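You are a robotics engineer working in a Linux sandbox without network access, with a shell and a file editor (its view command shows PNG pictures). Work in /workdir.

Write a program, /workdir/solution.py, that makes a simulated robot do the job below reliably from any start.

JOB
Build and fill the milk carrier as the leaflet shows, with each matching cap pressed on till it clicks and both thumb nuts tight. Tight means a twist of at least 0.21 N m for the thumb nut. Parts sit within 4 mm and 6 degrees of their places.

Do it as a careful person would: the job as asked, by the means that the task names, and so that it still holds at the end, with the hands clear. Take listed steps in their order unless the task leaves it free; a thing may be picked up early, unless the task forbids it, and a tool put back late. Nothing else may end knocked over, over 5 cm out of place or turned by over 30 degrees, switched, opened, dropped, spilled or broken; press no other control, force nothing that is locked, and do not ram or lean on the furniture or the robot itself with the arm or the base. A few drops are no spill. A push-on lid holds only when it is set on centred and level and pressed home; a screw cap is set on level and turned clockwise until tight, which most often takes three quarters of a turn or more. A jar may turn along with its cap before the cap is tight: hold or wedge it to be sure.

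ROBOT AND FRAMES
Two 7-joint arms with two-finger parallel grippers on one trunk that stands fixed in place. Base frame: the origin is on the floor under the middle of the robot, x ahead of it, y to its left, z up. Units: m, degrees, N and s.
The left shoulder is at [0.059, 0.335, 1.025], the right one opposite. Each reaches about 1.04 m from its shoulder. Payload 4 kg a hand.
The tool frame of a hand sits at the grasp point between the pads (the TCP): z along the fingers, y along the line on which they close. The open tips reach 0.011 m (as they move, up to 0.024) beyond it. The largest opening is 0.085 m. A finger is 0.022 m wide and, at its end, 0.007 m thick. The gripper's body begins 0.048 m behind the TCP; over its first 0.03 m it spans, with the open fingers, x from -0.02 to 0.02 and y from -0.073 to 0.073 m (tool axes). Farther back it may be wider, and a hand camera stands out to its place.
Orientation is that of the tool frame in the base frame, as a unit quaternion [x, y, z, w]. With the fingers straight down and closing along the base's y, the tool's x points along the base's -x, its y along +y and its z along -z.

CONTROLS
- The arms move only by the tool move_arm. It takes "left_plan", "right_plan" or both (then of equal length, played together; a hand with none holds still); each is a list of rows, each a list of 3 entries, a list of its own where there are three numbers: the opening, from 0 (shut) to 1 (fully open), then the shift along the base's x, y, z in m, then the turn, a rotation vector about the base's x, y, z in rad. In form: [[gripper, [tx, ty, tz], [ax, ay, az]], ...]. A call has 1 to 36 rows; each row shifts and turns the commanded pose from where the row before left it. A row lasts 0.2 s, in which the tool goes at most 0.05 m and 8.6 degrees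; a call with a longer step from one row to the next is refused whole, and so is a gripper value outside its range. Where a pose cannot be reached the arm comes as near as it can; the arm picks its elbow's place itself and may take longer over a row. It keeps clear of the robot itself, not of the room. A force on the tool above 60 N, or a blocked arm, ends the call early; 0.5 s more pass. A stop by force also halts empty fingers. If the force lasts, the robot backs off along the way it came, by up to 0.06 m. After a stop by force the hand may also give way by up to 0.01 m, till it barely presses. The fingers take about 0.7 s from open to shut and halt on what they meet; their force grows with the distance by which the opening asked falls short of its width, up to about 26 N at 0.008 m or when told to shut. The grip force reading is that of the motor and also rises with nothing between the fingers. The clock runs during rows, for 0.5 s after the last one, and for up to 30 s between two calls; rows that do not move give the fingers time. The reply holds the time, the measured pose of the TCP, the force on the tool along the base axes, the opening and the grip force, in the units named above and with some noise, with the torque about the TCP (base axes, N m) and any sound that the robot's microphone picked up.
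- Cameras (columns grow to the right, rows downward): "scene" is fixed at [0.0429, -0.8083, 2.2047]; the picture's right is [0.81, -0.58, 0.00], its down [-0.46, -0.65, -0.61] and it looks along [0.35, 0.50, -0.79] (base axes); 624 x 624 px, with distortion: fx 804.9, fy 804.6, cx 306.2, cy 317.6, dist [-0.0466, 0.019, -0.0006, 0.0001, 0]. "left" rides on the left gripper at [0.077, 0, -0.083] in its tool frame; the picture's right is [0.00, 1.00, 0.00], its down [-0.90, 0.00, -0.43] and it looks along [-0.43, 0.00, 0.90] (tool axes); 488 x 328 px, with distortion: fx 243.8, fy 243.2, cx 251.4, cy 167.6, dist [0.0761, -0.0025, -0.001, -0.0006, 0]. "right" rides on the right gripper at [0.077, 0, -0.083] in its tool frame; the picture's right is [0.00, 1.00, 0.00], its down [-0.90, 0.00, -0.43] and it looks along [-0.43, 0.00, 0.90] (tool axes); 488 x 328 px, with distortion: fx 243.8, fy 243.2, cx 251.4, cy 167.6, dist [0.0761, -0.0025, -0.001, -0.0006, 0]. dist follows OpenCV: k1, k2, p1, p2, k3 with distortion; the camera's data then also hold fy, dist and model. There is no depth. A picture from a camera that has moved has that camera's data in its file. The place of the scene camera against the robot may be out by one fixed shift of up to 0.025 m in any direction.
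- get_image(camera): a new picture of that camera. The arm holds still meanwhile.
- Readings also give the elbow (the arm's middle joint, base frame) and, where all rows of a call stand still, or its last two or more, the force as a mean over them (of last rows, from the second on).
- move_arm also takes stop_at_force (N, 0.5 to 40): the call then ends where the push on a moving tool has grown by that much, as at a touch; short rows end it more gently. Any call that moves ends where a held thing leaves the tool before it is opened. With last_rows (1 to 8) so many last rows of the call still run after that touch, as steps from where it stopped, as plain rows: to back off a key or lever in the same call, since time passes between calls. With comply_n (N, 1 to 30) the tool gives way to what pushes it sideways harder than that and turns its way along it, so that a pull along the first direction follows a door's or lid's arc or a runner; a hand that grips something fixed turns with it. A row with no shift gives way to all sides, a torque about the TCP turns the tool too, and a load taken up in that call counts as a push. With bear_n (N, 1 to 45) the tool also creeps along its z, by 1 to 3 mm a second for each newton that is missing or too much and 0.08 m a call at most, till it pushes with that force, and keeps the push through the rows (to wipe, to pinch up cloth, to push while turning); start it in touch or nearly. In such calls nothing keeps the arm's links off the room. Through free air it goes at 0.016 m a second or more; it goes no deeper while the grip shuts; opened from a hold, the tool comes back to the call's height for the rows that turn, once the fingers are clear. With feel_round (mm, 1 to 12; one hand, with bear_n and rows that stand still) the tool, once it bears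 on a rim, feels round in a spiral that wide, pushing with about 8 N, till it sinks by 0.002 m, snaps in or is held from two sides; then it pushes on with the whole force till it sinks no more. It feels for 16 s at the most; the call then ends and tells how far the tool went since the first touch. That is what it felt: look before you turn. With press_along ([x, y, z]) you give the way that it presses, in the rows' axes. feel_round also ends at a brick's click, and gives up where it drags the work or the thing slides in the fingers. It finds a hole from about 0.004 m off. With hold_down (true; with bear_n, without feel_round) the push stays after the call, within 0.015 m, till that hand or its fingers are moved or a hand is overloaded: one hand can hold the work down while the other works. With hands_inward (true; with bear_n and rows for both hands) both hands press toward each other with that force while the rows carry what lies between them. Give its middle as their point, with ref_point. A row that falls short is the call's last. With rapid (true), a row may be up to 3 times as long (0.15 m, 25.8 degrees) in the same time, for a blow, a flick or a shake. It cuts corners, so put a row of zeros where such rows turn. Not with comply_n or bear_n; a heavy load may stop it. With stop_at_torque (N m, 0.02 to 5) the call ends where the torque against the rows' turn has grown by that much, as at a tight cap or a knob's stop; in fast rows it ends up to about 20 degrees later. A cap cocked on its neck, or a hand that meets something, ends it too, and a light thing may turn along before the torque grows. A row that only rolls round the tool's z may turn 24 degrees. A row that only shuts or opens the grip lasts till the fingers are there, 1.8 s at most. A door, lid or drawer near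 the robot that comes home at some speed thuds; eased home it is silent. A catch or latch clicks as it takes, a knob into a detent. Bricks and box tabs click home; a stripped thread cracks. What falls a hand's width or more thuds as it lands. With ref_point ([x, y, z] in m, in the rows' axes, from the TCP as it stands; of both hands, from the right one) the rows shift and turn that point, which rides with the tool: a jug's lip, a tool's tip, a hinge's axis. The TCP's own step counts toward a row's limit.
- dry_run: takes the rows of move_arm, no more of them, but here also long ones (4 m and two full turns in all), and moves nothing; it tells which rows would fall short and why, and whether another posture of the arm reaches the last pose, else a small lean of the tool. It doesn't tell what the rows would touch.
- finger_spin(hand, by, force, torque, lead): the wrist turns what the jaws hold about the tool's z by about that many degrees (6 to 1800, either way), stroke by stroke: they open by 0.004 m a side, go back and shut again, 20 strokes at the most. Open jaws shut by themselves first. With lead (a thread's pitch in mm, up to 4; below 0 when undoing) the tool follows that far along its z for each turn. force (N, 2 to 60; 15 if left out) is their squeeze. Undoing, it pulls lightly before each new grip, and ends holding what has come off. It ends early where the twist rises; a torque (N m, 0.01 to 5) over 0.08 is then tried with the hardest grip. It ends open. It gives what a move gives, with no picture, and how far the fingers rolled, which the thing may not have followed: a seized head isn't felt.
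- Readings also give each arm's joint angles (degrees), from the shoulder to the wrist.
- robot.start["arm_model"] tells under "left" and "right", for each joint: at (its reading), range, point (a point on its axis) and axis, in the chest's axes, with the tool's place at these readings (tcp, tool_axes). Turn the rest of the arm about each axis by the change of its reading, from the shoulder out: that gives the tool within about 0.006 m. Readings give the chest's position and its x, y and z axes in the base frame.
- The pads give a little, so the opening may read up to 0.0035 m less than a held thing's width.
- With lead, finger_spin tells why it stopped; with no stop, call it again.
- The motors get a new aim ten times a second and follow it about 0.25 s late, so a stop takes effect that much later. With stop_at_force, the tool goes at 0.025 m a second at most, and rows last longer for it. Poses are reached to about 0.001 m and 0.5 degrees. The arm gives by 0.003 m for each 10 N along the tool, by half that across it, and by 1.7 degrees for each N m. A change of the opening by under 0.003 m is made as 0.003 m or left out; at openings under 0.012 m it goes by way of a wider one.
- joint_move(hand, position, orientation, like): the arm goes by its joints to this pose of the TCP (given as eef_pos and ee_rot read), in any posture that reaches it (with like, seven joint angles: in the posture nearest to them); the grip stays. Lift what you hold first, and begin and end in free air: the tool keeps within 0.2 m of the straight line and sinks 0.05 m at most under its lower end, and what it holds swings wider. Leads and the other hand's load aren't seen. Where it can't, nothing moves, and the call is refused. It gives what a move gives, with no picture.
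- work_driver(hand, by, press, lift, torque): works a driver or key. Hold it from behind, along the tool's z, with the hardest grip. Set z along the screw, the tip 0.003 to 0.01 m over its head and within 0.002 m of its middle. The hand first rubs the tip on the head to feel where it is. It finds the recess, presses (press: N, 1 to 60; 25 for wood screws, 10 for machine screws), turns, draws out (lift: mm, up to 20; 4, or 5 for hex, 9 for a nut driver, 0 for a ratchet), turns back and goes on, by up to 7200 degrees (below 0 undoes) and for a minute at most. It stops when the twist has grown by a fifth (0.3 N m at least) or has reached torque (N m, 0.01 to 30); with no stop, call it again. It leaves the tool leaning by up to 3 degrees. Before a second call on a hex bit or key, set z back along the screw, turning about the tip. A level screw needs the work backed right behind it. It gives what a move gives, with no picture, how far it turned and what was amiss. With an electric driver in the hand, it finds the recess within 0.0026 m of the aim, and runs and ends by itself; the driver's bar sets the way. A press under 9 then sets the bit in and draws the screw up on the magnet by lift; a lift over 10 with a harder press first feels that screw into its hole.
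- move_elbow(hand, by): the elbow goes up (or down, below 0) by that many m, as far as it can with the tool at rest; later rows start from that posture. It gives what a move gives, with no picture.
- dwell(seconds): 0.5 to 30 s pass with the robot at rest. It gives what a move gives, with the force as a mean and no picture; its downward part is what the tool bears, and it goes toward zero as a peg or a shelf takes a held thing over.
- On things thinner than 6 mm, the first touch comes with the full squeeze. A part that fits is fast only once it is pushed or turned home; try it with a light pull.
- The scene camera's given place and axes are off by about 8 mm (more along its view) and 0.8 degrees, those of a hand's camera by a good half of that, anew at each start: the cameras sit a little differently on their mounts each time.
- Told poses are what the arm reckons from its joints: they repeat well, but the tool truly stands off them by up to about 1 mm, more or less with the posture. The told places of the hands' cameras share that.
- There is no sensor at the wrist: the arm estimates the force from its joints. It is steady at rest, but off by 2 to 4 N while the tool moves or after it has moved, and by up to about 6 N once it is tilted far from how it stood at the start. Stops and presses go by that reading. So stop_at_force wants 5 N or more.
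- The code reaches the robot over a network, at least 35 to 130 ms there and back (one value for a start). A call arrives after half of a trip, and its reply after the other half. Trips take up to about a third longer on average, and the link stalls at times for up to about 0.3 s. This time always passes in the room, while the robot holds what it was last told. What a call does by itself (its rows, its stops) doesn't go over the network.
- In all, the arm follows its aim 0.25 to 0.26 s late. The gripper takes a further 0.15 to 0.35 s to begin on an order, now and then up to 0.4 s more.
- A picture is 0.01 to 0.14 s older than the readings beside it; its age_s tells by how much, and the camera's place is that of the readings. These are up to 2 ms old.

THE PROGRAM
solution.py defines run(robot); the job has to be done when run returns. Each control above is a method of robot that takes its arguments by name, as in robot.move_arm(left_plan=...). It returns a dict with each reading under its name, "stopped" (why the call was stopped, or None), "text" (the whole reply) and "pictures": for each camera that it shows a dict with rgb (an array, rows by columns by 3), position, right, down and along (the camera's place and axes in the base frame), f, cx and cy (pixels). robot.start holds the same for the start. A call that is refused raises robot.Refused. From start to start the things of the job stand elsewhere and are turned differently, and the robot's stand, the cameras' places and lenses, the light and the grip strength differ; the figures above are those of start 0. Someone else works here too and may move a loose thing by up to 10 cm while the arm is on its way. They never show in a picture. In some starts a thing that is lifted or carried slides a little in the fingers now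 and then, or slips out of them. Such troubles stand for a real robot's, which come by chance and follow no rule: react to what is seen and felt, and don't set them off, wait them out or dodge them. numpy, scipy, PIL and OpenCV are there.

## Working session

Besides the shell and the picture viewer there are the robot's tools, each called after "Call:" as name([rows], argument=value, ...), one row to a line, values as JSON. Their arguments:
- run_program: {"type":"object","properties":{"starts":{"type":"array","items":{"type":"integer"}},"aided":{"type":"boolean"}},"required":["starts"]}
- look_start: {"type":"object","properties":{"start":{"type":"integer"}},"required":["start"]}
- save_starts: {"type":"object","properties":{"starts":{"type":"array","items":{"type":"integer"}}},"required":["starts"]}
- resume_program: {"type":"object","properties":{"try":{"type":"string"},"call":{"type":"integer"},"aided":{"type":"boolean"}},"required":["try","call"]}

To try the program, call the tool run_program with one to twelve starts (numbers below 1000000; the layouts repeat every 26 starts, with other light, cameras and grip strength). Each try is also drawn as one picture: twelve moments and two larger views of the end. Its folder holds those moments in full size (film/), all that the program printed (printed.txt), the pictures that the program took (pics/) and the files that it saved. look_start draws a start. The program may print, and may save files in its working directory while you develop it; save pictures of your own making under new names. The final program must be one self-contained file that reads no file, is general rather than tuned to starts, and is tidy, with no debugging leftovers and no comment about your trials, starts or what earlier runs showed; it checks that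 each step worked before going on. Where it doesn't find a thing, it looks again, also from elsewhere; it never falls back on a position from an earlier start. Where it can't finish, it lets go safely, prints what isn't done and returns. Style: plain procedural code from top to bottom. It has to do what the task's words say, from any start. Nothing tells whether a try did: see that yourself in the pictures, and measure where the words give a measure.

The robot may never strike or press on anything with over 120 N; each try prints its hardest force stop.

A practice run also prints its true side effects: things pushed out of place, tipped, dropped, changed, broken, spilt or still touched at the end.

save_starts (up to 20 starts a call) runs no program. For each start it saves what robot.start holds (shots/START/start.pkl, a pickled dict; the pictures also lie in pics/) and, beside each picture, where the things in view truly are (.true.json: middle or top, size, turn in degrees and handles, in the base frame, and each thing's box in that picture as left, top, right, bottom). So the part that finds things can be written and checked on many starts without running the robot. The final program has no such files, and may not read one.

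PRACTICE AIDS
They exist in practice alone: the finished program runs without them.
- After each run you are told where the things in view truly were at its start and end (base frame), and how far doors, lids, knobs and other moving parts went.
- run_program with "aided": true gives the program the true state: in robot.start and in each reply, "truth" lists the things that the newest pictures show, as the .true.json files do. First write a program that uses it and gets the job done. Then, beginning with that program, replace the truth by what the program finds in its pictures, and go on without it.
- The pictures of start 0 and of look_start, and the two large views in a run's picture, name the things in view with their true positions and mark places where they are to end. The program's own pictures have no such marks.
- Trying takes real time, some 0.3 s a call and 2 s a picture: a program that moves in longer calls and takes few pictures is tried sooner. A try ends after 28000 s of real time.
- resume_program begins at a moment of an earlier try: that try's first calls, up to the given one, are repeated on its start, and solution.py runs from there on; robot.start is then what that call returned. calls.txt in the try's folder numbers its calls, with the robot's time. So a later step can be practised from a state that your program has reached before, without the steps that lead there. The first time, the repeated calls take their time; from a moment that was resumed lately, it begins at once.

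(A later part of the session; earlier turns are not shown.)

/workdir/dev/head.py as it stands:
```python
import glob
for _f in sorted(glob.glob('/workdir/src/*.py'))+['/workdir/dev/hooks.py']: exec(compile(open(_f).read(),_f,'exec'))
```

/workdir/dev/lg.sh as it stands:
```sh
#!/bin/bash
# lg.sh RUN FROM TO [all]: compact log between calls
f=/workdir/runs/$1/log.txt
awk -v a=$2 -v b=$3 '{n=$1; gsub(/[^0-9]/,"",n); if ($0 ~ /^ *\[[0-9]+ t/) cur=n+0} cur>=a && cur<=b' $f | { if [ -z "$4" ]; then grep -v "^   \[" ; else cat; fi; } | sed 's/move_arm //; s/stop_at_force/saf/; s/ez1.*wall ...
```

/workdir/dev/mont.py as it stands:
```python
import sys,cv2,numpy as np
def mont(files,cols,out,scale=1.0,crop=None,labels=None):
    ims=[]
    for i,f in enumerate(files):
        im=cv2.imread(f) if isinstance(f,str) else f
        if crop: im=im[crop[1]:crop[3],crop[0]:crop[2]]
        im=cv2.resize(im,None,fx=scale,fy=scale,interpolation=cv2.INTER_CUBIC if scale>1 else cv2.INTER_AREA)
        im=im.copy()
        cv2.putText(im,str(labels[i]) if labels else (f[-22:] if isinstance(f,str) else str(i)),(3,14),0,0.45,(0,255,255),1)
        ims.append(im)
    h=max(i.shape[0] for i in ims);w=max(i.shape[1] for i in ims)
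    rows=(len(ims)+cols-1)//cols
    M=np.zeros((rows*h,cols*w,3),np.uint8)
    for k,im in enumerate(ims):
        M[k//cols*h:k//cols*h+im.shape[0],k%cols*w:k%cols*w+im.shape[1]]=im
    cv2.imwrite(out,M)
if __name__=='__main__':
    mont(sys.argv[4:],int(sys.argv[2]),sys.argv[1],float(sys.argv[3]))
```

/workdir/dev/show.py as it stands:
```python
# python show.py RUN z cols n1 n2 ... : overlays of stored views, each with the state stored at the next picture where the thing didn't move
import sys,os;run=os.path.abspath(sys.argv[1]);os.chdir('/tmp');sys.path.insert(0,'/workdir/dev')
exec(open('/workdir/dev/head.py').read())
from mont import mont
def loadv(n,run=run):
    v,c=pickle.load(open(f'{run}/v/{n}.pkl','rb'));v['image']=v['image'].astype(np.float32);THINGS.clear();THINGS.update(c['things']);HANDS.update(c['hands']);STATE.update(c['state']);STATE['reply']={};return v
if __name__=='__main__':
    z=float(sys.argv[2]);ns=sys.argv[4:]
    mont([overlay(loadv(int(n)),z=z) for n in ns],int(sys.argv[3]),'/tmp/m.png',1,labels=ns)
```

Call:
run_program(starts=[0,8,15], aided=true)

```text
start 0: the program ran to its end; ended at 855 s after 432 calls; force stops 0; side effects: none; picture: runs/020_start0/film.png
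truly, at the start (base frame, m): carrier floor middle [0.697, 0.019, 0.844], turned -92.0 degrees; end board middle [0.756, 0.425, 0.835], turned -91.0 degrees; side board middle [0.753, 0.334, 0.78], turned -1.0 degrees; short divider middle [0.751, 0.228, 0.775], turned -91.0 degrees; freezer block middle [0.607, -0.35, 0.792], turned 117.0 degrees; end board middle [0.754, 0.377, 0.835], turned -91.0 degrees; side board middle [0.752, 0.3, 0.78], turned -1.0 degrees; short divider middle [0.75, 0.196, 0.775], turned -91.0 degrees; freezer block middle [0.765, -0.275, 0.792], turned -89.0 degrees; long divider middle [0.751, 0.264, 0.775], turned -1.0 degrees; handle bar middle [0.826, 0.037, 0.748], turned -89.0 degrees; plain milk bottle middle [0.693, -0.352, 0.81], turned 51.0 degrees; cacao milk bottle middle [0.706, -0.207, 0.81], turned 111.0 degrees; cacao milk bottle middle [0.617, -0.241, 0.81], turned 54.0 degrees; plain milk bottle middle [0.804, -0.158, 0.81], turned -90.0 degrees; thumb nut middle [0.549, -0.106, 0.748], turned -88.0 degrees
truly, at the end (base frame, m): carrier floor middle [0.604, 0.024, 0.844], turned -86.0 degrees; end board middle [0.598, 0.111, 0.833], turned 94.0 degrees; side board middle [0.534, 0.018, 0.792], turned -86.0 degrees; short divider middle [0.605, 0.005, 0.787], turned -86.0 degrees; freezer block middle [0.569, 0.022, 0.809], turned 94.0 degrees; end board middle [0.609, -0.065, 0.833], turned -86.0 degrees; side board middle [0.673, 0.029, 0.792], turned -86.0 degrees; freezer block middle [0.639, 0.026, 0.809], turned -86.0 degrees; long divider middle [0.604, 0.023, 0.787], turned -86.0 degrees; handle bar middle [0.872, 0.041, 0.748], turned -87.0 degrees; plain milk bottle middle [0.643, -0.025, 0.827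], turned 115.0 degrees; cacao milk bottle middle [0.636, 0.076, 0.827], turned 177.0 degrees; cacao milk bottle middle [0.573, -0.029, 0.827], turned 132.0 degrees; plain milk bottle middle [0.565, 0.07, 0.827], turned -41.0 degrees; thumb nut middle [0.526, 0.401, 0.748], turned -29.0 degrees; thumb nut middle [0.523, -0.173, 0.748], turned 26.0 degrees
*k)
  File "/workdir/src/f_handle.py", line 155, in set_aside
    raise Trouble(f"the {of_kind} could not be moved to a better place")
<run_path>.Trouble: the bar could not be moved to a better place

[432] [108] 133 {'plan': 47.495904202999995}

start 8: the program ran to its end; ended at 1003 s after 417 calls; force stops 0; side effects: none; picture: runs/020_start8/film.png
truly, at the start (base frame, m): carrier floor middle [0.405, -0.589, 0.844], turned -135.0 degrees; end board middle [0.706, -0.318, 0.835], turned -137.0 degrees; side board middle [0.639, -0.38, 0.78], turned -47.0 degrees; short divider middle [0.561, -0.451, 0.775], turned -137.0 degrees; freezer block middle [0.111, -0.663, 0.792], turned -4.0 degrees; end board middle [0.671, -0.351, 0.835], turned -137.0 degrees; side board middle [0.614, -0.403, 0.78], turned -47.0 degrees; short divider middle [0.537, -0.473, 0.775], turned -137.0 degrees; freezer block middle [0.193, -0.558, 0.792], turned 149.0 degrees; long divider middle [0.587, -0.427, 0.775], turned -47.0 degrees; handle bar middle [0.426, -0.784, 0.748], turned 44.0 degrees; plain milk bottle middle [0.072, -0.873, 0.81], turned -10.0 degrees; cacao milk bottle middle [0.038, -0.745, 0.81], turned -135.0 degrees; cacao milk bottle middle [0.27, -0.758, 0.81], turned -137.0 degrees; plain milk bottle middle [0.272, -0.932, 0.81], turned 118.0 degrees; thumb nut middle [0.358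, -0.413, 0.748], turned -123.0 degrees
truly, at the end (base frame, m): carrier floor middle [0.405, -0.589, 0.844], turned -135.0 degrees; end board middle [0.468, -0.527, 0.833], turned 45.0 degrees; side board middle [0.357, -0.54, 0.792], turned 45.0 degrees; short divider middle [0.393, -0.602, 0.787], turned -135.0 degrees; freezer block middle [0.431, -0.614, 0.809], turned 45.0 degrees; end board middle [0.343, -0.651, 0.833], turned -135.0 degrees; side board middle [0.454, -0.638, 0.792], turned 45.0 degrees; short divider middle [0.418, -0.576, 0.787], turned -135.0 degrees; freezer block middle [0.38, -0.564, 0.809], turned -136.0 degrees; long divider middle [0.405, -0.589, 0.787], turned -135.0 degrees; handle bar middle [0.405, -0.591, 0.94], turned -135.0 degrees; plain milk bottle middle [0.395, -0.65, 0.827], turned 95.0 degrees; cacao milk bottle middle [0.466, -0.579, 0.827], turned -149.0 degrees; cacao milk bottle middle [0.344, -0.599, 0.827], turned 177.0 degrees; plain milk bottle middle [0.416, -0.527, 0.827], turned -152.0 degrees; thumb nut middle [0.474, -0.453, 0.75], turned -68.0 degrees
[417] [101] 106 {'plan': 37.94875602899999}

start 15: the program ran to its end; ended at 179 s after 73 calls; force stops 0; side effects: none; picture: runs/020_start15/film.png
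truly, at the start (base frame, m): carrier floor middle [0.624, 0.441, 0.844], turned -45.0 degrees; end board middle [0.356, 0.735, 0.835], turned -44.0 degrees; side board middle [0.421, 0.672, 0.78], turned 46.0 degrees; short divider middle [0.497, 0.598, 0.775], turned -44.0 degrees; freezer block middle [0.578, 0.31, 0.792], turned -149.0 degrees; end board middle [0.39, 0.702, 0.835], turned -44.0 degrees; side board middle [0.445, 0.648, 0.78], turned 46.0 degrees; short divider middle [0.519, 0.575, 0.775], turned -44.0 degrees; freezer block middle [0.666, 0.151, 0.792], turned -158.0 degrees; long divider middle [0.471, 0.623, 0.775], turned 46.0 degrees; handle bar middle [0.698, 0.601, 0.748], turned -49.0 degrees; plain milk bottle middle [0.743, 0.2, 0.81], turned 163.0 degrees; cacao milk bottle middle [0.937, 0.211, 0.81], turned -48.0 degrees; cacao milk bottle middle [0.782, 0.067, 0.81], turned -141.0 degrees; plain milk bottle middle [0.873, 0.394, 0.81], turned -179.0 degrees; thumb nut middle [0.692, 0.274, 0.748], turned -35.0 degrees
truly, at the end (base frame, m): carrier floor middle [0.624, 0.441, 0.844], turned -45.0 degrees; end board middle [0.577, 0.488, 0.846], turned 135.0 degrees; side board middle [0.421, 0.672, 0.78], turned 46.0 degrees; short divider middle [0.497, 0.598, 0.775], turned -44.0 degrees; freezer block middle [0.578, 0.31, 0.792], turned -149.0 degrees; end board middle [0.686, 0.378, 0.833], turned -45.0 degrees; side board middle [0.445, 0.648, 0.78], turned 46.0 degrees; short divider middle [0.519, 0.575, 0.775], turned -44.0 degrees; freezer block middle [0.666, 0.151, 0.792], turned -158.0 degrees; long divider middle [0.471, 0.623, 0.775], turned 46.0 degrees; handle bar middle [0.698, 0.601, 0.748], turned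 -49.0 degrees; plain milk bottle middle [0.743, 0.2, 0.81], turned 163.0 degrees; cacao milk bottle middle [0.865, 0.259, 0.81], turned -33.0 degrees; cacao milk bottle middle [0.782, 0.067, 0.81], turned -141.0 degrees; plain milk bottle middle [0.873, 0.394, 0.81], turned -179.0 degrees; thumb nut middle [0.692, 0.274, 0.748], turned -35.0 degrees
File "/workdir/src/e_look.py", line 23, in go
    check_held(side)
    ~~~~~~~~~~^^^^^^
  File "/workdir/src/e_look.py", line 13, in check_held
    raise Dropped(name)
<run_path>.Dropped: end board 2

[73] [22] 61 {'plan': 8.040343617999994}
```

```bash
cd /workdir; grep -n "CHECKPOINT" runs/020_start8/log.txt | cut -c1-80 | tr '\n' ';'; echo; grep -c SLID runs/020_start*/log.txt; grep SLID runs/020_start*/log.txt | cut -c1-150
```

```text
25:[27 t68 p12] CHECKPOINT 27 survey;26:[28 t77 p12] CHECKPOINT 28 room;59:[51 t113 p16] CHECKPOINT 51 seated end board;101:[78 t159 p20] CHECKPOINT 78 seated end board;132:[100 t196 p25] CHECKPOINT 100 seated long divider;165:[122 t239 p30] CHECKPOINT 122 seated side board;196:[143 t278 p35] CHECKPOINT 143 seated side board;223:[160 t309 p40] CHECKPOINT 160 seated short divider;254:[181 t341 p45] CHECKPOINT 181 seated short divider;279:[199 t373 p49] CHECKPOINT 199 seated block;303:[216 t402 p53] CHECKPOINT 216 seated block;325:[230 t435 p56] CHECKPOINT 230 seated bottle;347:[244 t467 p59] CHECKPOINT 244 seated bottle;372:[261 t501 p62] CHECKPOINT 261 seated bottle;395:[276 t531 p65] CHECKPOINT 276 seated bottle;424:[291 t566 p69] CHECKPOINT 291 seated cap;457:[310 t601 p73] CHECKPOINT 310 seated cap;489:[328 t632 p77] CHECKPOINT 328 seated cap;521:[346 t664 p81] CHECKPOINT 346 seated cap;546:[363 t696 p85] CHECKPOINT 363 seated bar;606:[384 t927 p92] CHECKPOINT 384 seated nut;625:[399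 t956 p96] CHECKPOINT 399 aside;660:[417 t1002 p101] CHECKPOINT 417 seated nut;
runs/020_start0/log.txt:7
runs/020_start15/log.txt:2
runs/020_start8/log.txt:6
runs/020_start0/log.txt:[45 t124 p18] SLID cap 1 [-0.0, -0.0, 6.3] rot[-0.0, 0.0, 0.0]
runs/020_start0/log.txt:[67 t165 p23] SLIDE [604.6, 23.8, 756.0] rot[0.0, 0.0, 3.8]
runs/020_start0/log.txt:[111 t256 p34] SLID end board 2 [0.0, -0.0, -3.2] rot[0.0, -0.0, -0.0]
runs/020_start0/log.txt:[117 t263 p35] SLID end board 2 [-0.0, 0.0, 2.3] rot[0.0, 0.0, -0.0]
runs/020_start0/log.txt:[158 t334 p44] SLID side board 1 [-0.0, 0.0, -1.6] rot[-0.0, 0.0, 0.0]
runs/020_start0/log.txt:[201 t410 p54] SLID short divider 2 [-0.0, 0.0, -2.2] rot[-0.0, 0.0, 0.0]
runs/020_start0/log.txt:[205 t415 p55] SLID short divider 2 [-0.0, 0.0, -5.8] rot[0.0, -0.0, 0.0]
runs/020_start15/log.txt:[52 t141 p19] SLID end board 1 [0.0, 0.0, -2.9] rot[0.0, -0.0, 0.0]
runs/020_start15/log.txt:[56 t146 p20] SLID end board 1 [-0.0, 0.0, 1.7] rot[0.0, -0.0, -0.0]
runs/020_start8/log.txt:[59 t136 p18] SLID end board 2 [0.0, -0.0, -2.7] rot[-0.0, 0.0, 0.0]
runs/020_start8/log.txt:[109 t221 p28] SLID side board 1 [0.0, 0.0, -3.1] rot[-0.0, 0.0, 0.0]
runs/020_start8/log.txt:[112 t225 p29] SLID side board 1 [-0.0, -0.0, 3.0] rot[0.0, 0.0, 0.0]
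runs/020_start8/log.txt:[131 t260 p33] SLID side board 2 [0.0, 0.0, -1.7] rot[0.0, -0.0, 0.0]
runs/020_start8/log.txt:[356 t687 p84] SLID bar 1 [0.0, 0.0, -2.6] rot[0.0, 0.0, 0.0]
runs/020_start8/log.txt:[393 t948 p95] SLID nut 2 [0.0, -0.0, -3.8] rot[0.0, -0.0, 0.0]
```

View /workdir/runs/020_start8/film.png

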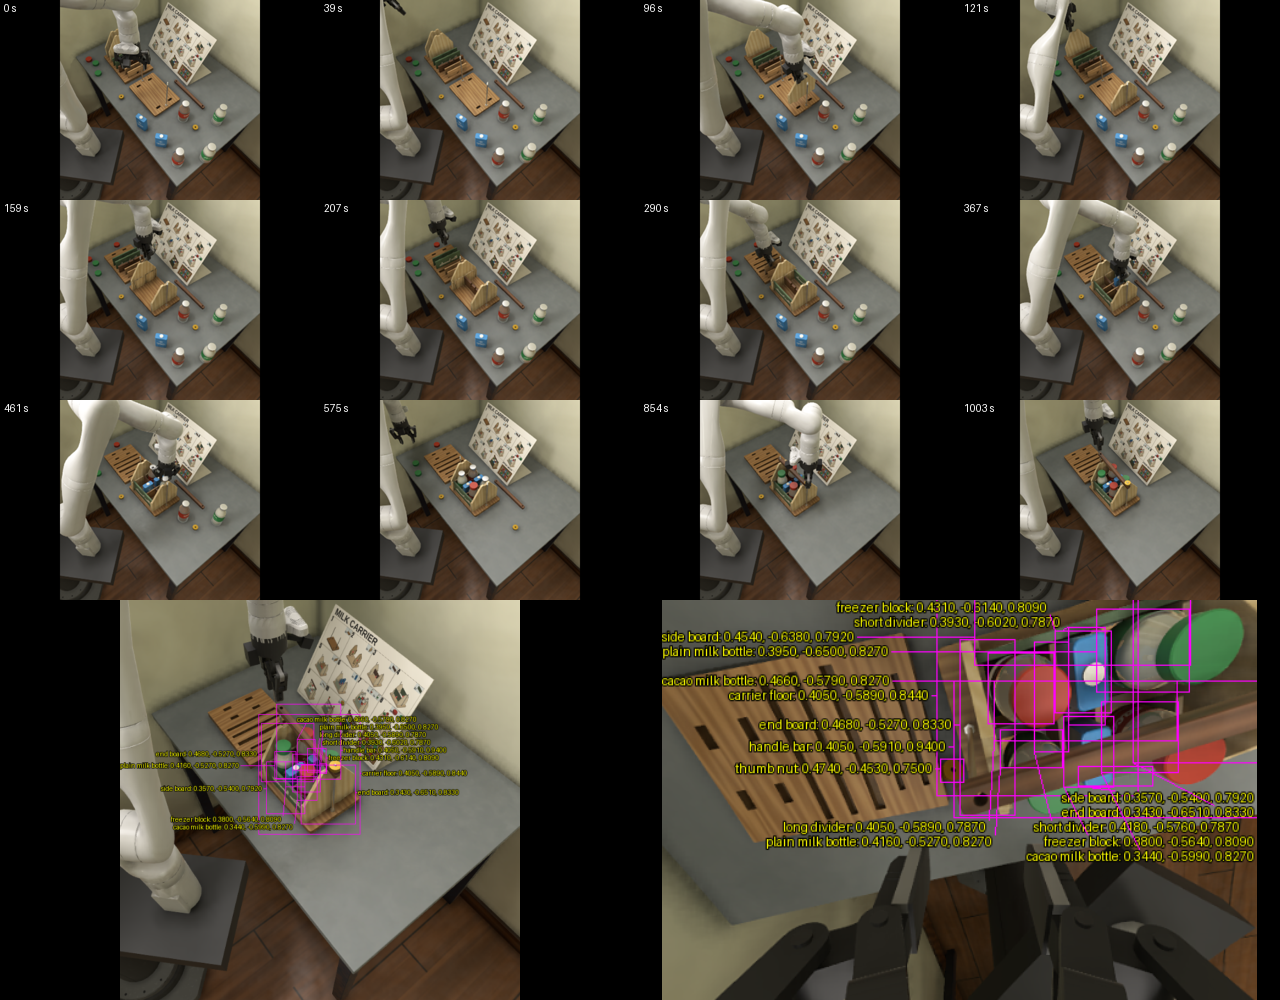

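```bash
cd /workdir && dev/lg.sh 020_start8 277 310 a; echo ......; dev/lg.sh 020_start8 347 384 a
```

```text
   [277 t538] right 20 {} pos[620,-138.2,934.6] F[-2.1,-0.1,-0.1] op54.1 j7 -21.1   
   [279 t543] right 20 {} pos[620.2,-137.9,806] F[-1.1,-2.2,-0.1] op54.1 j7 -20.3   
[280 t543 p67] align cap 2 [67] 0.003 share 0.79 d [0.6,-0.3,0] rot[0,0,0]
   [281 t546] right 10 {'saf': 8} pos[623.9,-138.3,766.8] F[-1.2,-2.1,1.3] op54.1 j7 -20.2   
   [282 t548] right 2 {} pos[624,-138.3,767.2] F[-1.5,-2.2,1.1] op40.1 j7 -20.2   
   [283 t549] right 3 {'saf': 20} pos[624.9,-138.1,779.9] F[-0.6,-3.1,-0.4] op40.1 j7 -20.1   
[283 t549 p67] took True
   [284 t556] right 30 {} pos[344.5,-596.8,933.5] F[-0.6,-1.9,0] op40.1 j7 -40.7   
[285 t556 p68] align cap 2 [68] 0.004 share 0.87 d [0.3,0,0.4] rot[0,0.4,0]
[285 t556 p68] align bottle 1 [68] 0.003 share 0.82 d [0.2,0.4,0] rot[0,0,0]
[285 t556 p68] steered [-0.1,0,0.3] rot[-0.1,0.1,-0.2]
   [286 t559] right 8 {'saf': 8} pos[343.8,-597.6,913] F[-1,-2.3,0.5] op40.1 j7 -39.4  stopped in row 8 
[286 t559 p68] part [0.7,-0.8,1.8] rot[-0.2,0,-0.2]
   [287 t561] right 7 {'saf': 35} pos[345.2,-599.3,904.6] F[-7.2,0.2,27.9] op40.1 j7 -38.7   {'heard': 'snap'}
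[287 t561 p68] part [2.6,0.9,-6.6] rot[0.3,-0.3,-0.2]
[287 t561 p68] 
right_joint angles: [-19,20.4,28.3,113.2,-8.8,45.2,-38.7]
right_elbow: [0.199,-0.385,1.4181]
right joints allow a turn about the tool's z of: [190,-290]
chest position: [-0.0006,0.0006,1.0248]
chest axes: [[1,0,0.0005],[0,1,-0.0007],[-0.0005,0.0007,1]]
heard: snap
   [288 t563] right 2 {} pos[344.7,-599.8,904.5] F[-1.9,-2.1,-1.5] op54.4 j7 -38.7   
   [289 t565] right 5 {} pos[343.3,-594.5,931] F[-1.1,-2.7,-0.7] op54.4 j7 -40.9   
[290 t565 p69] align floor [69] 0.003 share 0.82 d [-0.2,-0.2,0] rot[0,0,0.1]
[290 t565 p69] align cap 2 [69] 0.003 share 0.65 d [0.8,-0.8,0] rot[0,0,0]
[291 t566 p69] CHECKPOINT 291 seated cap
[291 t566 p69] SEAT cap [0,0,128] rot[0,0,0]
[291 t566 p69] TAKE cap 3 right 16.8 grip [-1.9,-0.5,26.3] rot[-177.6,-23.4,-7.8] to [415,-528,884] rot[0,0,-15]
   [292 t575] right 20 {} pos[591.3,-193.6,932.5] F[-0.3,-0.5,0.7] op54.4 j7 -1.3   
   [294 t576] right 4 {} pos[591.1,-193.5,805.6] F[-1.6,-1.2,0.1] op54.4 j7 -2   
[295 t576 p71] align cap 3 [71] 0.003 share 0.84 d [0.6,-0.3,0] rot[0,0,0]
   [296 t579] right 10 {'saf': 8} pos[595,-192.6,766.1] F[0.4,-1.6,0.3] op54.4 j7 -2.1   
   [297 t581] right 2 {} pos[595,-192.5,766.3] F[0.5,-1.5,0.4] op40.5 j7 -2.1   
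   [298 t582] right 3 {'saf': 20} pos[595.1,-192.5,778.4] F[-0.2,-1.2,-0.6] op40.5 j7 -2.1   
[298 t582 p71] took True
   [299 t588] right 27 {} pos[413.5,-527.9,932.2] F[-1.8,-2.1,0.3] op40.5 j7 36.2   
[300 t588 p72] align cap 3 [72] 0.004 share 0.90 d [0.3,0.1,0.5] rot[-0.1,0.3,0]
[300 t588 p72] align bottle 2 [72] 0.003 share 0.70 d [-0.1,-0.9,0] rot[0,0,0]
   [301 t589] right 1 {'saf': 8} pos[413.6,-527.8,932.5] F[-1.6,-2,0.2] op40.5 j7 36.2   
   [302 t590] right 1 {'saf': 8} pos[414.7,-528.8,932.2] F[-1.4,-2,-0.1] op40.5 j7 36.2   
   [303 t591] right 1 {'saf': 8} pos[414.6,-527.7,932.2] F[-1,-2.3,-0.3] op40.5 j7 36.1   
   [304 t592] right 1 {'saf': 8} pos[413.6,-528.9,932.2] F[-0.4,-2,-0.2] op40.5 j7 36.4   
[304 t592 p72] steered [-0.4,-0.8,-0.1] rot[0.2,0,0.1]
   [305 t594] right 7 {'saf': 8} pos[415.2,-527.9,912.3] F[-2.4,-1.3,0.6] op40.5 j7 36.7  stopped in row 7 
[305 t594 p72] part [0.9,0.6,2] rot[0.2,0,0.1]
   [306 t596] right 7 {'saf': 35} pos[416.6,-527.9,902.4] F[-3.8,0.6,23.9] op40.5 j7 37.3   {'heard': 'snap'}
[306 t596 p72] part [2.5,0.9,-7.9] rot[0.2,-0.6,0.2]
[306 t596 p72] 
right_joint angles: [-27.7,20.4,5,111.3,-7,43.9,37.3]
right_elbow: [0.1878,-0.4029,1.4189]
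right joints allow a turn about the tool's z of: [270,-210]
chest position: [-0.0003,0.0005,1.0248]
chest axes: [[1,0,0.0004],[0,1,-0.0005],[-0.0004,0.0005,1]]
heard: snap
   [307 t598] right 2 {} pos[417.1,-528.7,902.1] F[-1.2,-2.6,-0.9] op54.1 j7 37.2   
   [308 t599] right 5 {} pos[410.5,-528.1,930.1] F[-1.4,-2.6,-1.5] op54.1 j7 36.4   
[309 t599 p73] align floor [73] 0.003 share 0.81 d [0.4,0.5,0] rot[0,0,-0.1]
[309 t599 p73] align cap 3 [73] 0.003 share 0.61 d [-0.6,0.6,0] rot[0,0,0]
[310 t601 p73] CHECKPOINT 310 seated cap
[310 t601 p73] SEAT cap [0,0,128] rot[0,0,0]
[310 t601 p73] TAKE cap 1 right 16.5 grip [-1.9,-0.5,26.3] rot[-177.6,-23.4,-7.8] to [394.6,-651.1,884] rot[0,0,-0.1]
......
   [347 t671] right 22 {} pos[429.9,-780.5,934.3] F[-1.3,0.2,-1.2] op24.8 j7 -69.2   
   [349 t672] right 4 {} pos[429.6,-780.3,807.5] F[-0.1,-3.5,-0.9] op24.8 j7 -65.4   
[350 t672 p83] align bar 1 [83] 0.003 share 0.64 d [0.2,0.3,0] rot[0,0,-0.1]
   [351 t675] right 10 {'saf': 8} pos[427.6,-781.3,768.3] F[-0.3,-2.6,-0.4] op24.8 j7 -64.3   
   [352 t677] right 2 {} pos[427.6,-781.3,768.5] F[-0.3,-2.7,-0.1] op16.3 j7 -64.3   
   [353 t678] right 3 {'saf': 20} pos[427.3,-781.9,781] F[-1.3,-2.1,-1.1] op16.3 j7 -64.5   
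[353 t678 p83] took True
   [354 t686] right 36 {} pos[403.6,-590.5,986.6] F[-0.2,-1.5,-2.2] op16.3 j7 88.8   
   [355 t687] right 1 {} pos[403.6,-590.5,987.1] F[-0.2,-1.5,-2.1] op16.3 j7 88.8   
[356 t687 p84] align bar 1 [84] 0.004 share 0.80 d [0.1,0,0] rot[0,-0.1,0]
[356 t687 p84] SLID bar 1 [0,0,-2.6] rot[0,0,0]
[356 t687 p84] align floor [84] 0.003 share 0.83 d [0.4,0.2,0] rot[0,0,0.1]
   [357 t688] right 1 {'saf': 8} pos[403.6,-590.6,988.9] F[0.1,-2,-3.1] op16.3 j7 89.2   
[357 t688 p84] steered [-0.2,-0.3,-0.2] rot[-0.2,0,0.2]
   [358 t691] right 12 {'saf': 8} pos[403.8,-590.7,945.8] F[-0.3,-0.7,-0.9] op16.3 j7 90.1   
[358 t691 p84] part [-0.3,-0.1,-1.3] rot[-0.2,0,0.2]
   [359 t692] right 2 {'saf': 10} pos[403.8,-590.9,944.1] F[-0.4,-0.8,0.9] op16.3 j7 90.1   
[359 t692 p84] part [-0.1,0,-3] rot[-0.2,0,0.2]
   [360 t693] right 2 {} pos[403.9,-590.8,943] F[-0.6,-1.2,-0.3] op25.5 j7 90.1   
   [361 t695] right 5 {} pos[401.2,-592.9,983.5] F[-1.2,-2.1,-2] op25.5 j7 89.7   
[362 t695 p85] align floor [85] 0.003 share 0.77 d [-0.1,0.1,0] rot[0,0,0.2]
[362 t695 p85] align bar 1 [85] 0.003 share 0.84 d [-1.1,0.1,0] rot[0,0,-0.2]
[363 t696 p85] CHECKPOINT 363 seated bar
[363 t696 p85] SEAT nut [0,-108,189] rot[0,0,0]
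[363 t696 p85] TAKE nut 1 right 19.4 grip [0,0,26.7] rot[142.8,-109.6,0] to [329.5,-665,945] rot[0,0,30]
   [364 t702] right 23 {} pos[217.5,-822.7,933.9] F[-2.1,-2.2,-1.5] op42.5 j7 14.4   
   [366 t704] right 4 {} pos[217.7,-821.4,806.4] F[-0.3,0.1,-0.4] op42.5 j7 18.7   
[367 t704 p87] align nut 1 [87] 0.003 share 0.84 d [0.4,0.1,0] rot[0,0,0]
   [368 t706] right 10 {'saf': 8} pos[218,-821.7,766.7] F[-1.1,-0.8,-1.9] op42.5 j7 20.5   
   [369 t708] right 2 {} pos[217.6,-822.2,767] F[-1,-0.3,-3.2] op27.9 j7 20.6   
   [370 t709] right 3 {'saf': 20} pos[218.5,-822.3,779.9] F[-0.9,-1.6,-4.1] op27.9 j7 20   
[370 t709 p87] took True
   [371 t714] right 21 {} pos[329.7,-664.4,984.2] F[-1.1,-1.5,-0.5] op27.9 j7 16   
[372 t714 p88] align nut 1 [88] 0.004 share 0.78 d [0,0.1,-0.2] rot[0,0,0]
[372 t714 p88] align floor [88] 0.003 share 0.90 d [-0.1,-0.3,0] rot[0,0,0]
   [373 t715] right 1 {'saf': 8} pos[328.6,-664.8,984.4] F[-0.9,-1.5,-0.5] op27.9 j7 16.1   
[373 t715 p88] steered [-0.2,0.4,0.4] rot[0,0,0]
   [374 t717] right 7 {'saf': 8} pos[328.7,-665.3,964.6] F[-1.3,-2.9,1.7] op27.9 j7 16.8  stopped in row 7 
[374 t717 p88] part [-0.4,-0.1,-7.4] rot[0,0,0]
   [375 t781] finger_spin right 0 {'hand': 'right','by': 1080,'force': 15,'torque': 0.27,'lead': 1} pos[328.9,-665.3,962.3] F[-1,-1.9,-1.1] op41.5 j7 -175.3   {'fingers r
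[375 t781 p88] 02]
right_ft_force: [-1,-1.9,-1.1]
right_mean force: [-1.05,-1.99,-1.21]
right_ft_torque: [0.18,-0.19,0.05]
right_opening: 0.0415
right_grasp_force: 0
right_joint angles: [-4.2,38.5,78.1,98.1,-38.4,76.2,-175.3]
right_elbow: [0.325,-0.3601,1.3502]
chest position: [0,-0.0001,1.025]
chest axes: [[1,0,0],[0,1,0],[0,0,1]]
fingers rolled: 940
strokes: 6
   [377 t854] finger_spin right 0 {'hand': 'right','by': 1080,'force': 15,'torque': 0.27,'lead': 1} pos[328.4,-665.8,960.9] F[-1.2,-1.1,-1] op41.5 j7 -175   {'fingers rol
[377 t854 p89] .005]
right_ft_force: [-1.2,-1.1,-1]
right_mean force: [-1.21,-1.31,-0.96]
right_ft_torque: [-0.03,-0.29,0.03]
right_opening: 0.0415
right_grasp_force: 0.1
right_joint angles: [-4.7,37.6,77.1,98.8,-38.5,74.9,-175]
right_elbow: [0.32,-0.362,1.354]
chest position: [0,-0.0001,1.025]
chest axes: [[1,0,0],[0,1,0],[0,0,1]]
fingers rolled: 900
strokes: 6
   [379 t923] finger_spin right 0 {'hand': 'right','by': 1080,'force': 15,'torque': 0.27,'lead': 1} pos[328.3,-665.2,960.3] F[0.3,-1.6,-0.8] op42.5 j7 -81.1  the twist at
[379 t923 p90] 39,-1.57,-0.91]
right_ft_torque: [0.15,-0.04,0.09]
right_opening: 0.0425
right_grasp_force: 0.1
right_joint angles: [-20.4,24.5,44.7,98.6,-19.5,64.2,-81.1]
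right_elbow: [0.2251,-0.399,1.4059]
chest position: [0,-0.0001,1.025]
chest axes: [[1,0,0],[0,1,0],[0,0,1]]
fingers rolled: 605
strokes: 6
stopped: the twist at the wrist rose to the torque asked for
   [381 t924] right 2 {} pos[328.3,-665.2,960.4] F[0.3,-1.8,-1] op42.5 j7 -81.1   
   [382 t926] right 5 {} pos[327.4,-665,1000.1] F[-0.9,-1,-1.2] op42.5 j7 -83.3   
[383 t926 p92] align floor [92] 0.003 share 0.81 d [-0.4,-0.4,0] rot[0,0,0.1]
[383 t926 p92] align nut 1 [92] 0.003 share 0.38 d [0.5,0.1,0] rot[0,0,0]
[383 t926 p92] align nut 1 [92] 0.012 share 0.38 d [0.5,0.1,0] rot[0,0,0]
[384 t927 p92] CHECKPOINT 384 seated nut
[384 t927 p92] SEAT nut [0,108,189] rot[0,0,0]
[384 t927 p92] SET ASIDE nut 2
[384 t927 p92] TAKE nut 2 right 14.4 grip [4,-1.1,28.2] rot[-176.5,23.2,15.4] to [520.4,-220.8,740] rot[0,0,30]
```

```bash
cd /workdir && dev/lg.sh 020_start8 385 417 a | grep -v "^right\|^chest"; python dev/show.py runs/020_start8 1.0 3 84 85 88 90 92 96 98 100 101
```

```text
   [385 t936] right 26 {} pos[369.1,-415.4,934.8] F[-0.5,-1.6,-0.8] op42.5 j7 5.4   
   [387 t938] right 4 {} pos[368.8,-415.8,807.8] F[0.2,-1.3,-0.8] op42.5 j7 9.3   
[388 t938 p94] align nut 2 [94] 0.003 share 0.88 d [-0.1,-0.1,0] rot[0,0,0]
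   [389 t940] right 10 {'saf': 8} pos[362.6,-414.3,768] F[-0.2,-0.8,0.2] op42.5 j7 10.8   
   [390 t942] right 2 {} pos[362.7,-414.3,767.9] F[-0.3,-0.5,0.3] op27.2 j7 10.3   
   [391 t943] right 3 {'saf': 20} pos[362.9,-414.6,780.5] F[-0.9,-1.2,-2.4] op27.2 j7 9.8   
[391 t943 p94] took True
   [392 t948] right 24 {} pos[524.9,-220.2,792.4] F[-1.1,-2,-1.3] op27.2 j7 3.3   
[393 t948 p95] align nut 2 [95] 0.004 share 0.76 d [0,0,0.1] rot[0.1,0.3,0]
[393 t948 p95] SLID nut 2 [0,0,-3.8] rot[0,0,0]
   [394 t950] right 3 {'saf': 8} pos[524.8,-219.9,779.7] F[-0.7,-1.9,-1.7] op27.2 j7 3.3   
   [395 t952] right 5 {'saf': 8} pos[525.4,-219.9,771.3] F[-1.8,-2.9,2.1] op27.2 j7 3.3   
   [396 t953] right 2 {} pos[525.3,-219.9,770.4] F[-1.2,-2.3,-0.2] op42.5 j7 3.3   
   [397 t955] right 5 {} pos[531.9,-218.1,809.8] F[-0.9,-2.7,-1.2] op42.5 j7 3.1   
[398 t955 p96] align nut 2 [96] 0.003 share 0.86 d [0.6,-0.8,0] rot[0,0,0]
[399 t956 p96] CHECKPOINT 399 aside
[399 t956 p96] TAKE nut 2 right 19.4 grip [0,0,26.7] rot[178.5,-23.5,0] to [481.1,-512.2,945] rot[0,0,-14.9]
   [400 t958] right 4 {} pos[521.3,-221.2,933.8] F[-0.5,-0.7,-0.6] op42.5 j7 3.1   
   [402 t959] right 4 {} pos[521.6,-221.5,806.2] F[-1.3,-1,-0.8] op42.5 j7 3.4   
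[403 t959 p98] align nut 2 [98] 0.003 share 0.92 d [0.3,-0.1,0] rot[0,0,0]
   [404 t962] right 10 {'saf': 8} pos[521.5,-221.5,766.5] F[-0.8,-1.7,0.2] op42.5 j7 3.5   
   [405 t963] right 2 {} pos[521.5,-221.5,766.6] F[-0.6,-1.6,0.3] op27.2 j7 3.5   
   [406 t965] right 3 {'saf': 20} pos[522,-221.6,778.7] F[-1.2,-2.6,-2.1] op27.2 j7 3.5   
[406 t965 p98] took True
   [407 t970] right 23 {} pos[481.1,-512.4,988] F[-3.4,1.2,7.4] op26.9 j7 1.1   
[408 t970 p99] align nut 2 [99] 0.004 share 0.74 d [-0.4,0.1,-0.3] rot[0,0.1,0]
[408 t970 p99] align floor [99] 0.003 share 0.90 d [0.8,0.3,0] rot[0,0,-0.1]
   [409 t972] right 2 {'saf': 8} pos[481.4,-512.6,986.1] F[-4.6,1.4,12] op26.9 j7 1.1   
   [410 t972] right 1 {'saf': 8} pos[481.9,-513,985] F[-6.7,1.5,14.3] op26.9 j7 1.1   
[410 t972 p99] steered [0.1,-0.2,1.4] rot[0.1,-0.1,0]
   [411 t974] right 7 {'saf': 8} pos[483.6,-512.9,973.4] F[-4,0.8,14.3] op26.9 j7 1  stopped in row 5 
[411 t974 p99] part [1.8,0.2,1.8] rot[-0.1,-0.2,-0.1]
   [412 t998] finger_spin right 0 {'hand': 'right','by': 1080,'force': 15,'torque': 0.27,'lead': 1} pos[477.7,-507,991.1] F[-3,-1.1,0.5] op0 j7 -23.8  the grip shut on no
[412 t998 p99] ght_mean force: [-3.25,-1.34,0.81]
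heard: thud
fingers rolled: 210
strokes: 2
stopped: the grip shut on nothing
   [414 t1000] right 2 {} pos[477.4,-507.1,990.9] F[-2.2,-0.4,-1] op42.2 j7 -23.8   
   [415 t1001] right 5 {} pos[477.9,-506.5,1031] F[-2.2,-1.2,-1.6] op42.2 j7 -25   
[416 t1001 p101] align floor [101] 0.003 share 0.83 d [-0.1,-0.1,0] rot[0,0,0.1]
[416 t1001 p101] align nut 2 [101] 0.003 share 0.45 d [-2.5,-4.3,0] rot[0,0,0]
[416 t1001 p101] align nut 2 [101] 0.012 share 0.49 d [-2.6,-4.4,0] rot[0,0,0]
[417 t1002 p101] CHECKPOINT 417 seated nut
```

View /tmp/m.png

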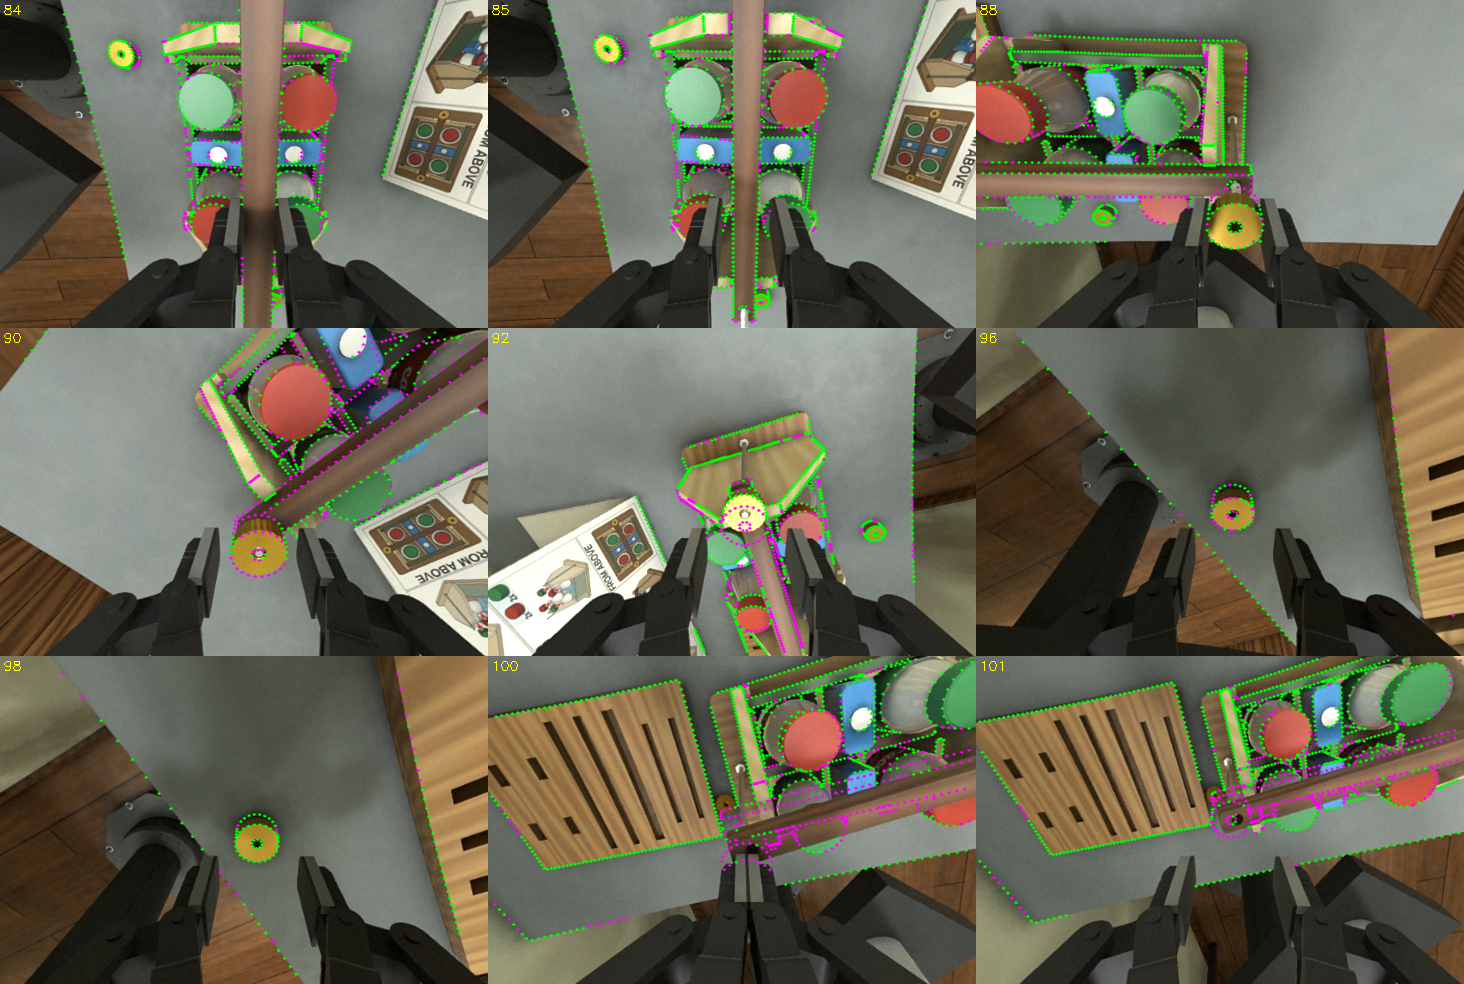

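```bash
cd /workdir && dev/lg.sh 020_start15 44 75 a | head -70; python dev/show.py runs/020_start15 1.0 3 19 20 22
```

```text
[44 t116 p17] CHECKPOINT 44 aside
[45 t122 p17] CHECKPOINT 45 room
[45 t122 p17] SEAT end board [0,-91,0] rot[0,0,0]
[45 t122 p17] TAKE end board 1 left 22.3 grip [-31.6,0,160.7] rot[179.8,0,9.4] to [688.6,376.5,756] rot[0,0,45]
   [46 t128] left 21 {} pos[367,674,958.4] F[1.1,0.1,-0.5] op20 j7 -18   
[47 t128 p18] align end board 1 [18] 0.003 share 0.77 d [0.3,-0.1,0] rot[0,0,0]
   [48 t131] left 10 {'saf': 8} pos[370.2,677.2,918.3] F[1.1,0.7,-0.4] op20 j7 -20.3   
   [49 t132] left 2 {} pos[370.1,677.3,919.3] F[1.4,0.7,-0.6] op9.9 j7 -20.3   
   [50 t134] left 5 {'saf': 20} pos[370,677,942.7] F[-0.8,-0.8,-3.1] op9.9 j7 -18.5   
[50 t134 p18] took True
   [51 t141] left 32 {} pos[652,368.7,962.3] F[2,-1.3,-2.6] op9.9 j7 -62.9   
[52 t141 p19] align end board 1 [19] 0.004 share 0.86 d [-1,0,1.2] rot[0,0.3,0]
[52 t141 p19] SLID end board 1 [0,0,-2.9] rot[0,0,0]
[52 t141 p19] align floor [19] 0.003 share 1.00 d [-0.2,-0.2,0] rot[0,0,0]
   [53 t142] left 1 {'saf': 8} pos[651.8,367.8,964.9] F[1.5,-0.6,-2.7] op9.9 j7 -63   
   [54 t143] left 1 {'saf': 8} pos[651.9,367.7,965.6] F[1.7,-0.6,-2.6] op9.9 j7 -62.6   
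[54 t143 p19] steered [-0.2,0,0.4] rot[0.1,0,-0.3]
   [55 t146] left 9 {'saf': 8} pos[665.8,354.6,936.6] F[0.5,-1.6,-1.7] op9.9 j7 -64.1   
[56 t146 p20] align end board 1 [20] 0.004 share 0.91 d [-1.3,0,0.3] rot[0,0.5,0]
[56 t146 p20] SLID end board 1 [0,0,1.7] rot[0,0,0]
[56 t146 p20] align floor [20] 0.003 share 0.99 d [0.2,0.5,0] rot[0,0,0]
   [57 t147] left 1 {'saf': 8} pos[666.1,353.5,936.6] F[0.5,-0.6,-2.4] op9.9 j7 -64.7   
   [58 t148] left 1 {'saf': 8} pos[666.1,353.9,936.2] F[0,-0.8,-2.1] op9.9 j7 -64.6   
   [59 t148] left 1 {'saf': 8} pos[666.8,354.8,935.2] F[0.2,0.3,-1.9] op9.9 j7 -63.8   
   [60 t149] left 1 {'saf': 8} pos[665.1,354.1,936.1] F[-0.4,-0.5,-1.8] op9.9 j7 -64.9   
[60 t149 p20] steered [0.3,0.4,0.8] rot[-0.1,-0.4,0.3]
   [61 t151] left 6 {'saf': 8} pos[665.7,353.9,917.6] F[0.5,-0.1,-1.1] op9.9 j7 -65.6   
[61 t151 p20] part [0.1,-0.3,-0.8] rot[-0.1,-0.2,0.3]
   [62 t152] left 2 {'saf': 10} pos[666.1,354.1,917.4] F[0.6,0.4,3.2] op9.9 j7 -65.4   
[62 t152 p20] part [0.4,0,-1.1] rot[0,-0.1,0.3]
   [63 t154] left 2 {} pos[665.9,354,917.4] F[0.5,-0.2,-0.7] op19.7 j7 -65.4   
   [64 t156] left 5 {} pos[662.2,350.9,953.6] F[-0.8,1.7,-1.3] op19.7 j7 -64   
[65 t156 p21] align floor [21] 0.003 share 0.93 d [-0.3,0,0] rot[0,0,0.1]
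[65 t156 p21] align end board 1 [21] 0.003 share 0.89 d [0.1,-0.1,0] rot[0,0,0.2]
[66 t157 p21] CHECKPOINT 66 seated end board
[66 t157 p21] SEAT end board [0,91,0] rot[0,0,180]
[66 t157 p21] TAKE end board 2 left 21 grip [-31.6,0,160.7] rot[179.8,0,9.4] to [559.3,505.1,756] rot[0,0,-134.9]
   [67 t162] left 19 {} pos[332.6,707.9,958.2] F[-0.6,-1.9,0.1] op19.7 j7 -12.1   
[68 t162 p22] align end board 2 [22] 0.003 share 0.89 d [0.3,-0.3,0] rot[0,0,-0.1]
   [69 t165] left 10 {'saf': 8} pos[336.4,711.2,918.7] F[0.7,-0.8,0.1] op19.7 j7 -15.4   
   [70 t167] left 2 {} pos[336.4,711.2,918.7] F[0.5,-0.8,0.2] op9.9 j7 -15.4   
   [71 t168] left 5 {'saf': 20} pos[335.8,711.2,943.1] F[0.3,-0.1,-3.2] op9.9 j7 -13.5   
[71 t168 p22] took True
   [72 t176] left 36 {} pos[595,512.7,1101.1] F[-0.4,1.7,-2.2] op9.9 j7 131.2   
   [73 t178] left 6 {} pos[595.9,512.6,961.6] F[1,-0.9,1.3] op0 j7 125.7  stopped in row 6 (left hand): the held thing left the tool; the commanded p 
[73 t178 p22] Traceback (most recent call last):
  File "/workdir/dev/hooks.py",line 80,in guarded
    try: f(*a);return True
         ~^^^^
  File "/workdir/src/g_build.py",line 139,in build
    seat_part(*step)
    ~~~~~~~~~^^^^^^^
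  File "/workdir/dev/hooks.py",line 51,in g
    r=f(*a,**k)
  File "/workdir/src/g_build.py",line 113,in seat_part
    if not insert(side,base,way):
           ~~~~~~^^^^^^^^^^^^^^^^^
  File "/workdir/src/g_build.py",line 88,in insert
    travel(side,holding_at(side,THINGS[base]["at"] @ way[0]))
    ~~~~~~^^^^^^^^^^^^^^^^^^^^^^^^^^^^^^^^^^^^^^^^^^^^^^^^^^^^^
  File "/workdir/src/e_look.py",line 44,in travel
    go(side,goal,opening)
    ~~^^^^^^^^^^^^^^^^^^^^^
  File "/workdir/src/e_look.py",line 23,in go
    check_held(side)
    ~~~~~~~~~~^^^^^^
  File "/workdir/src/e_look.py",line 13,in check_held
    raise Dropped(name)
<run_path>.Dropped: end board 2
```

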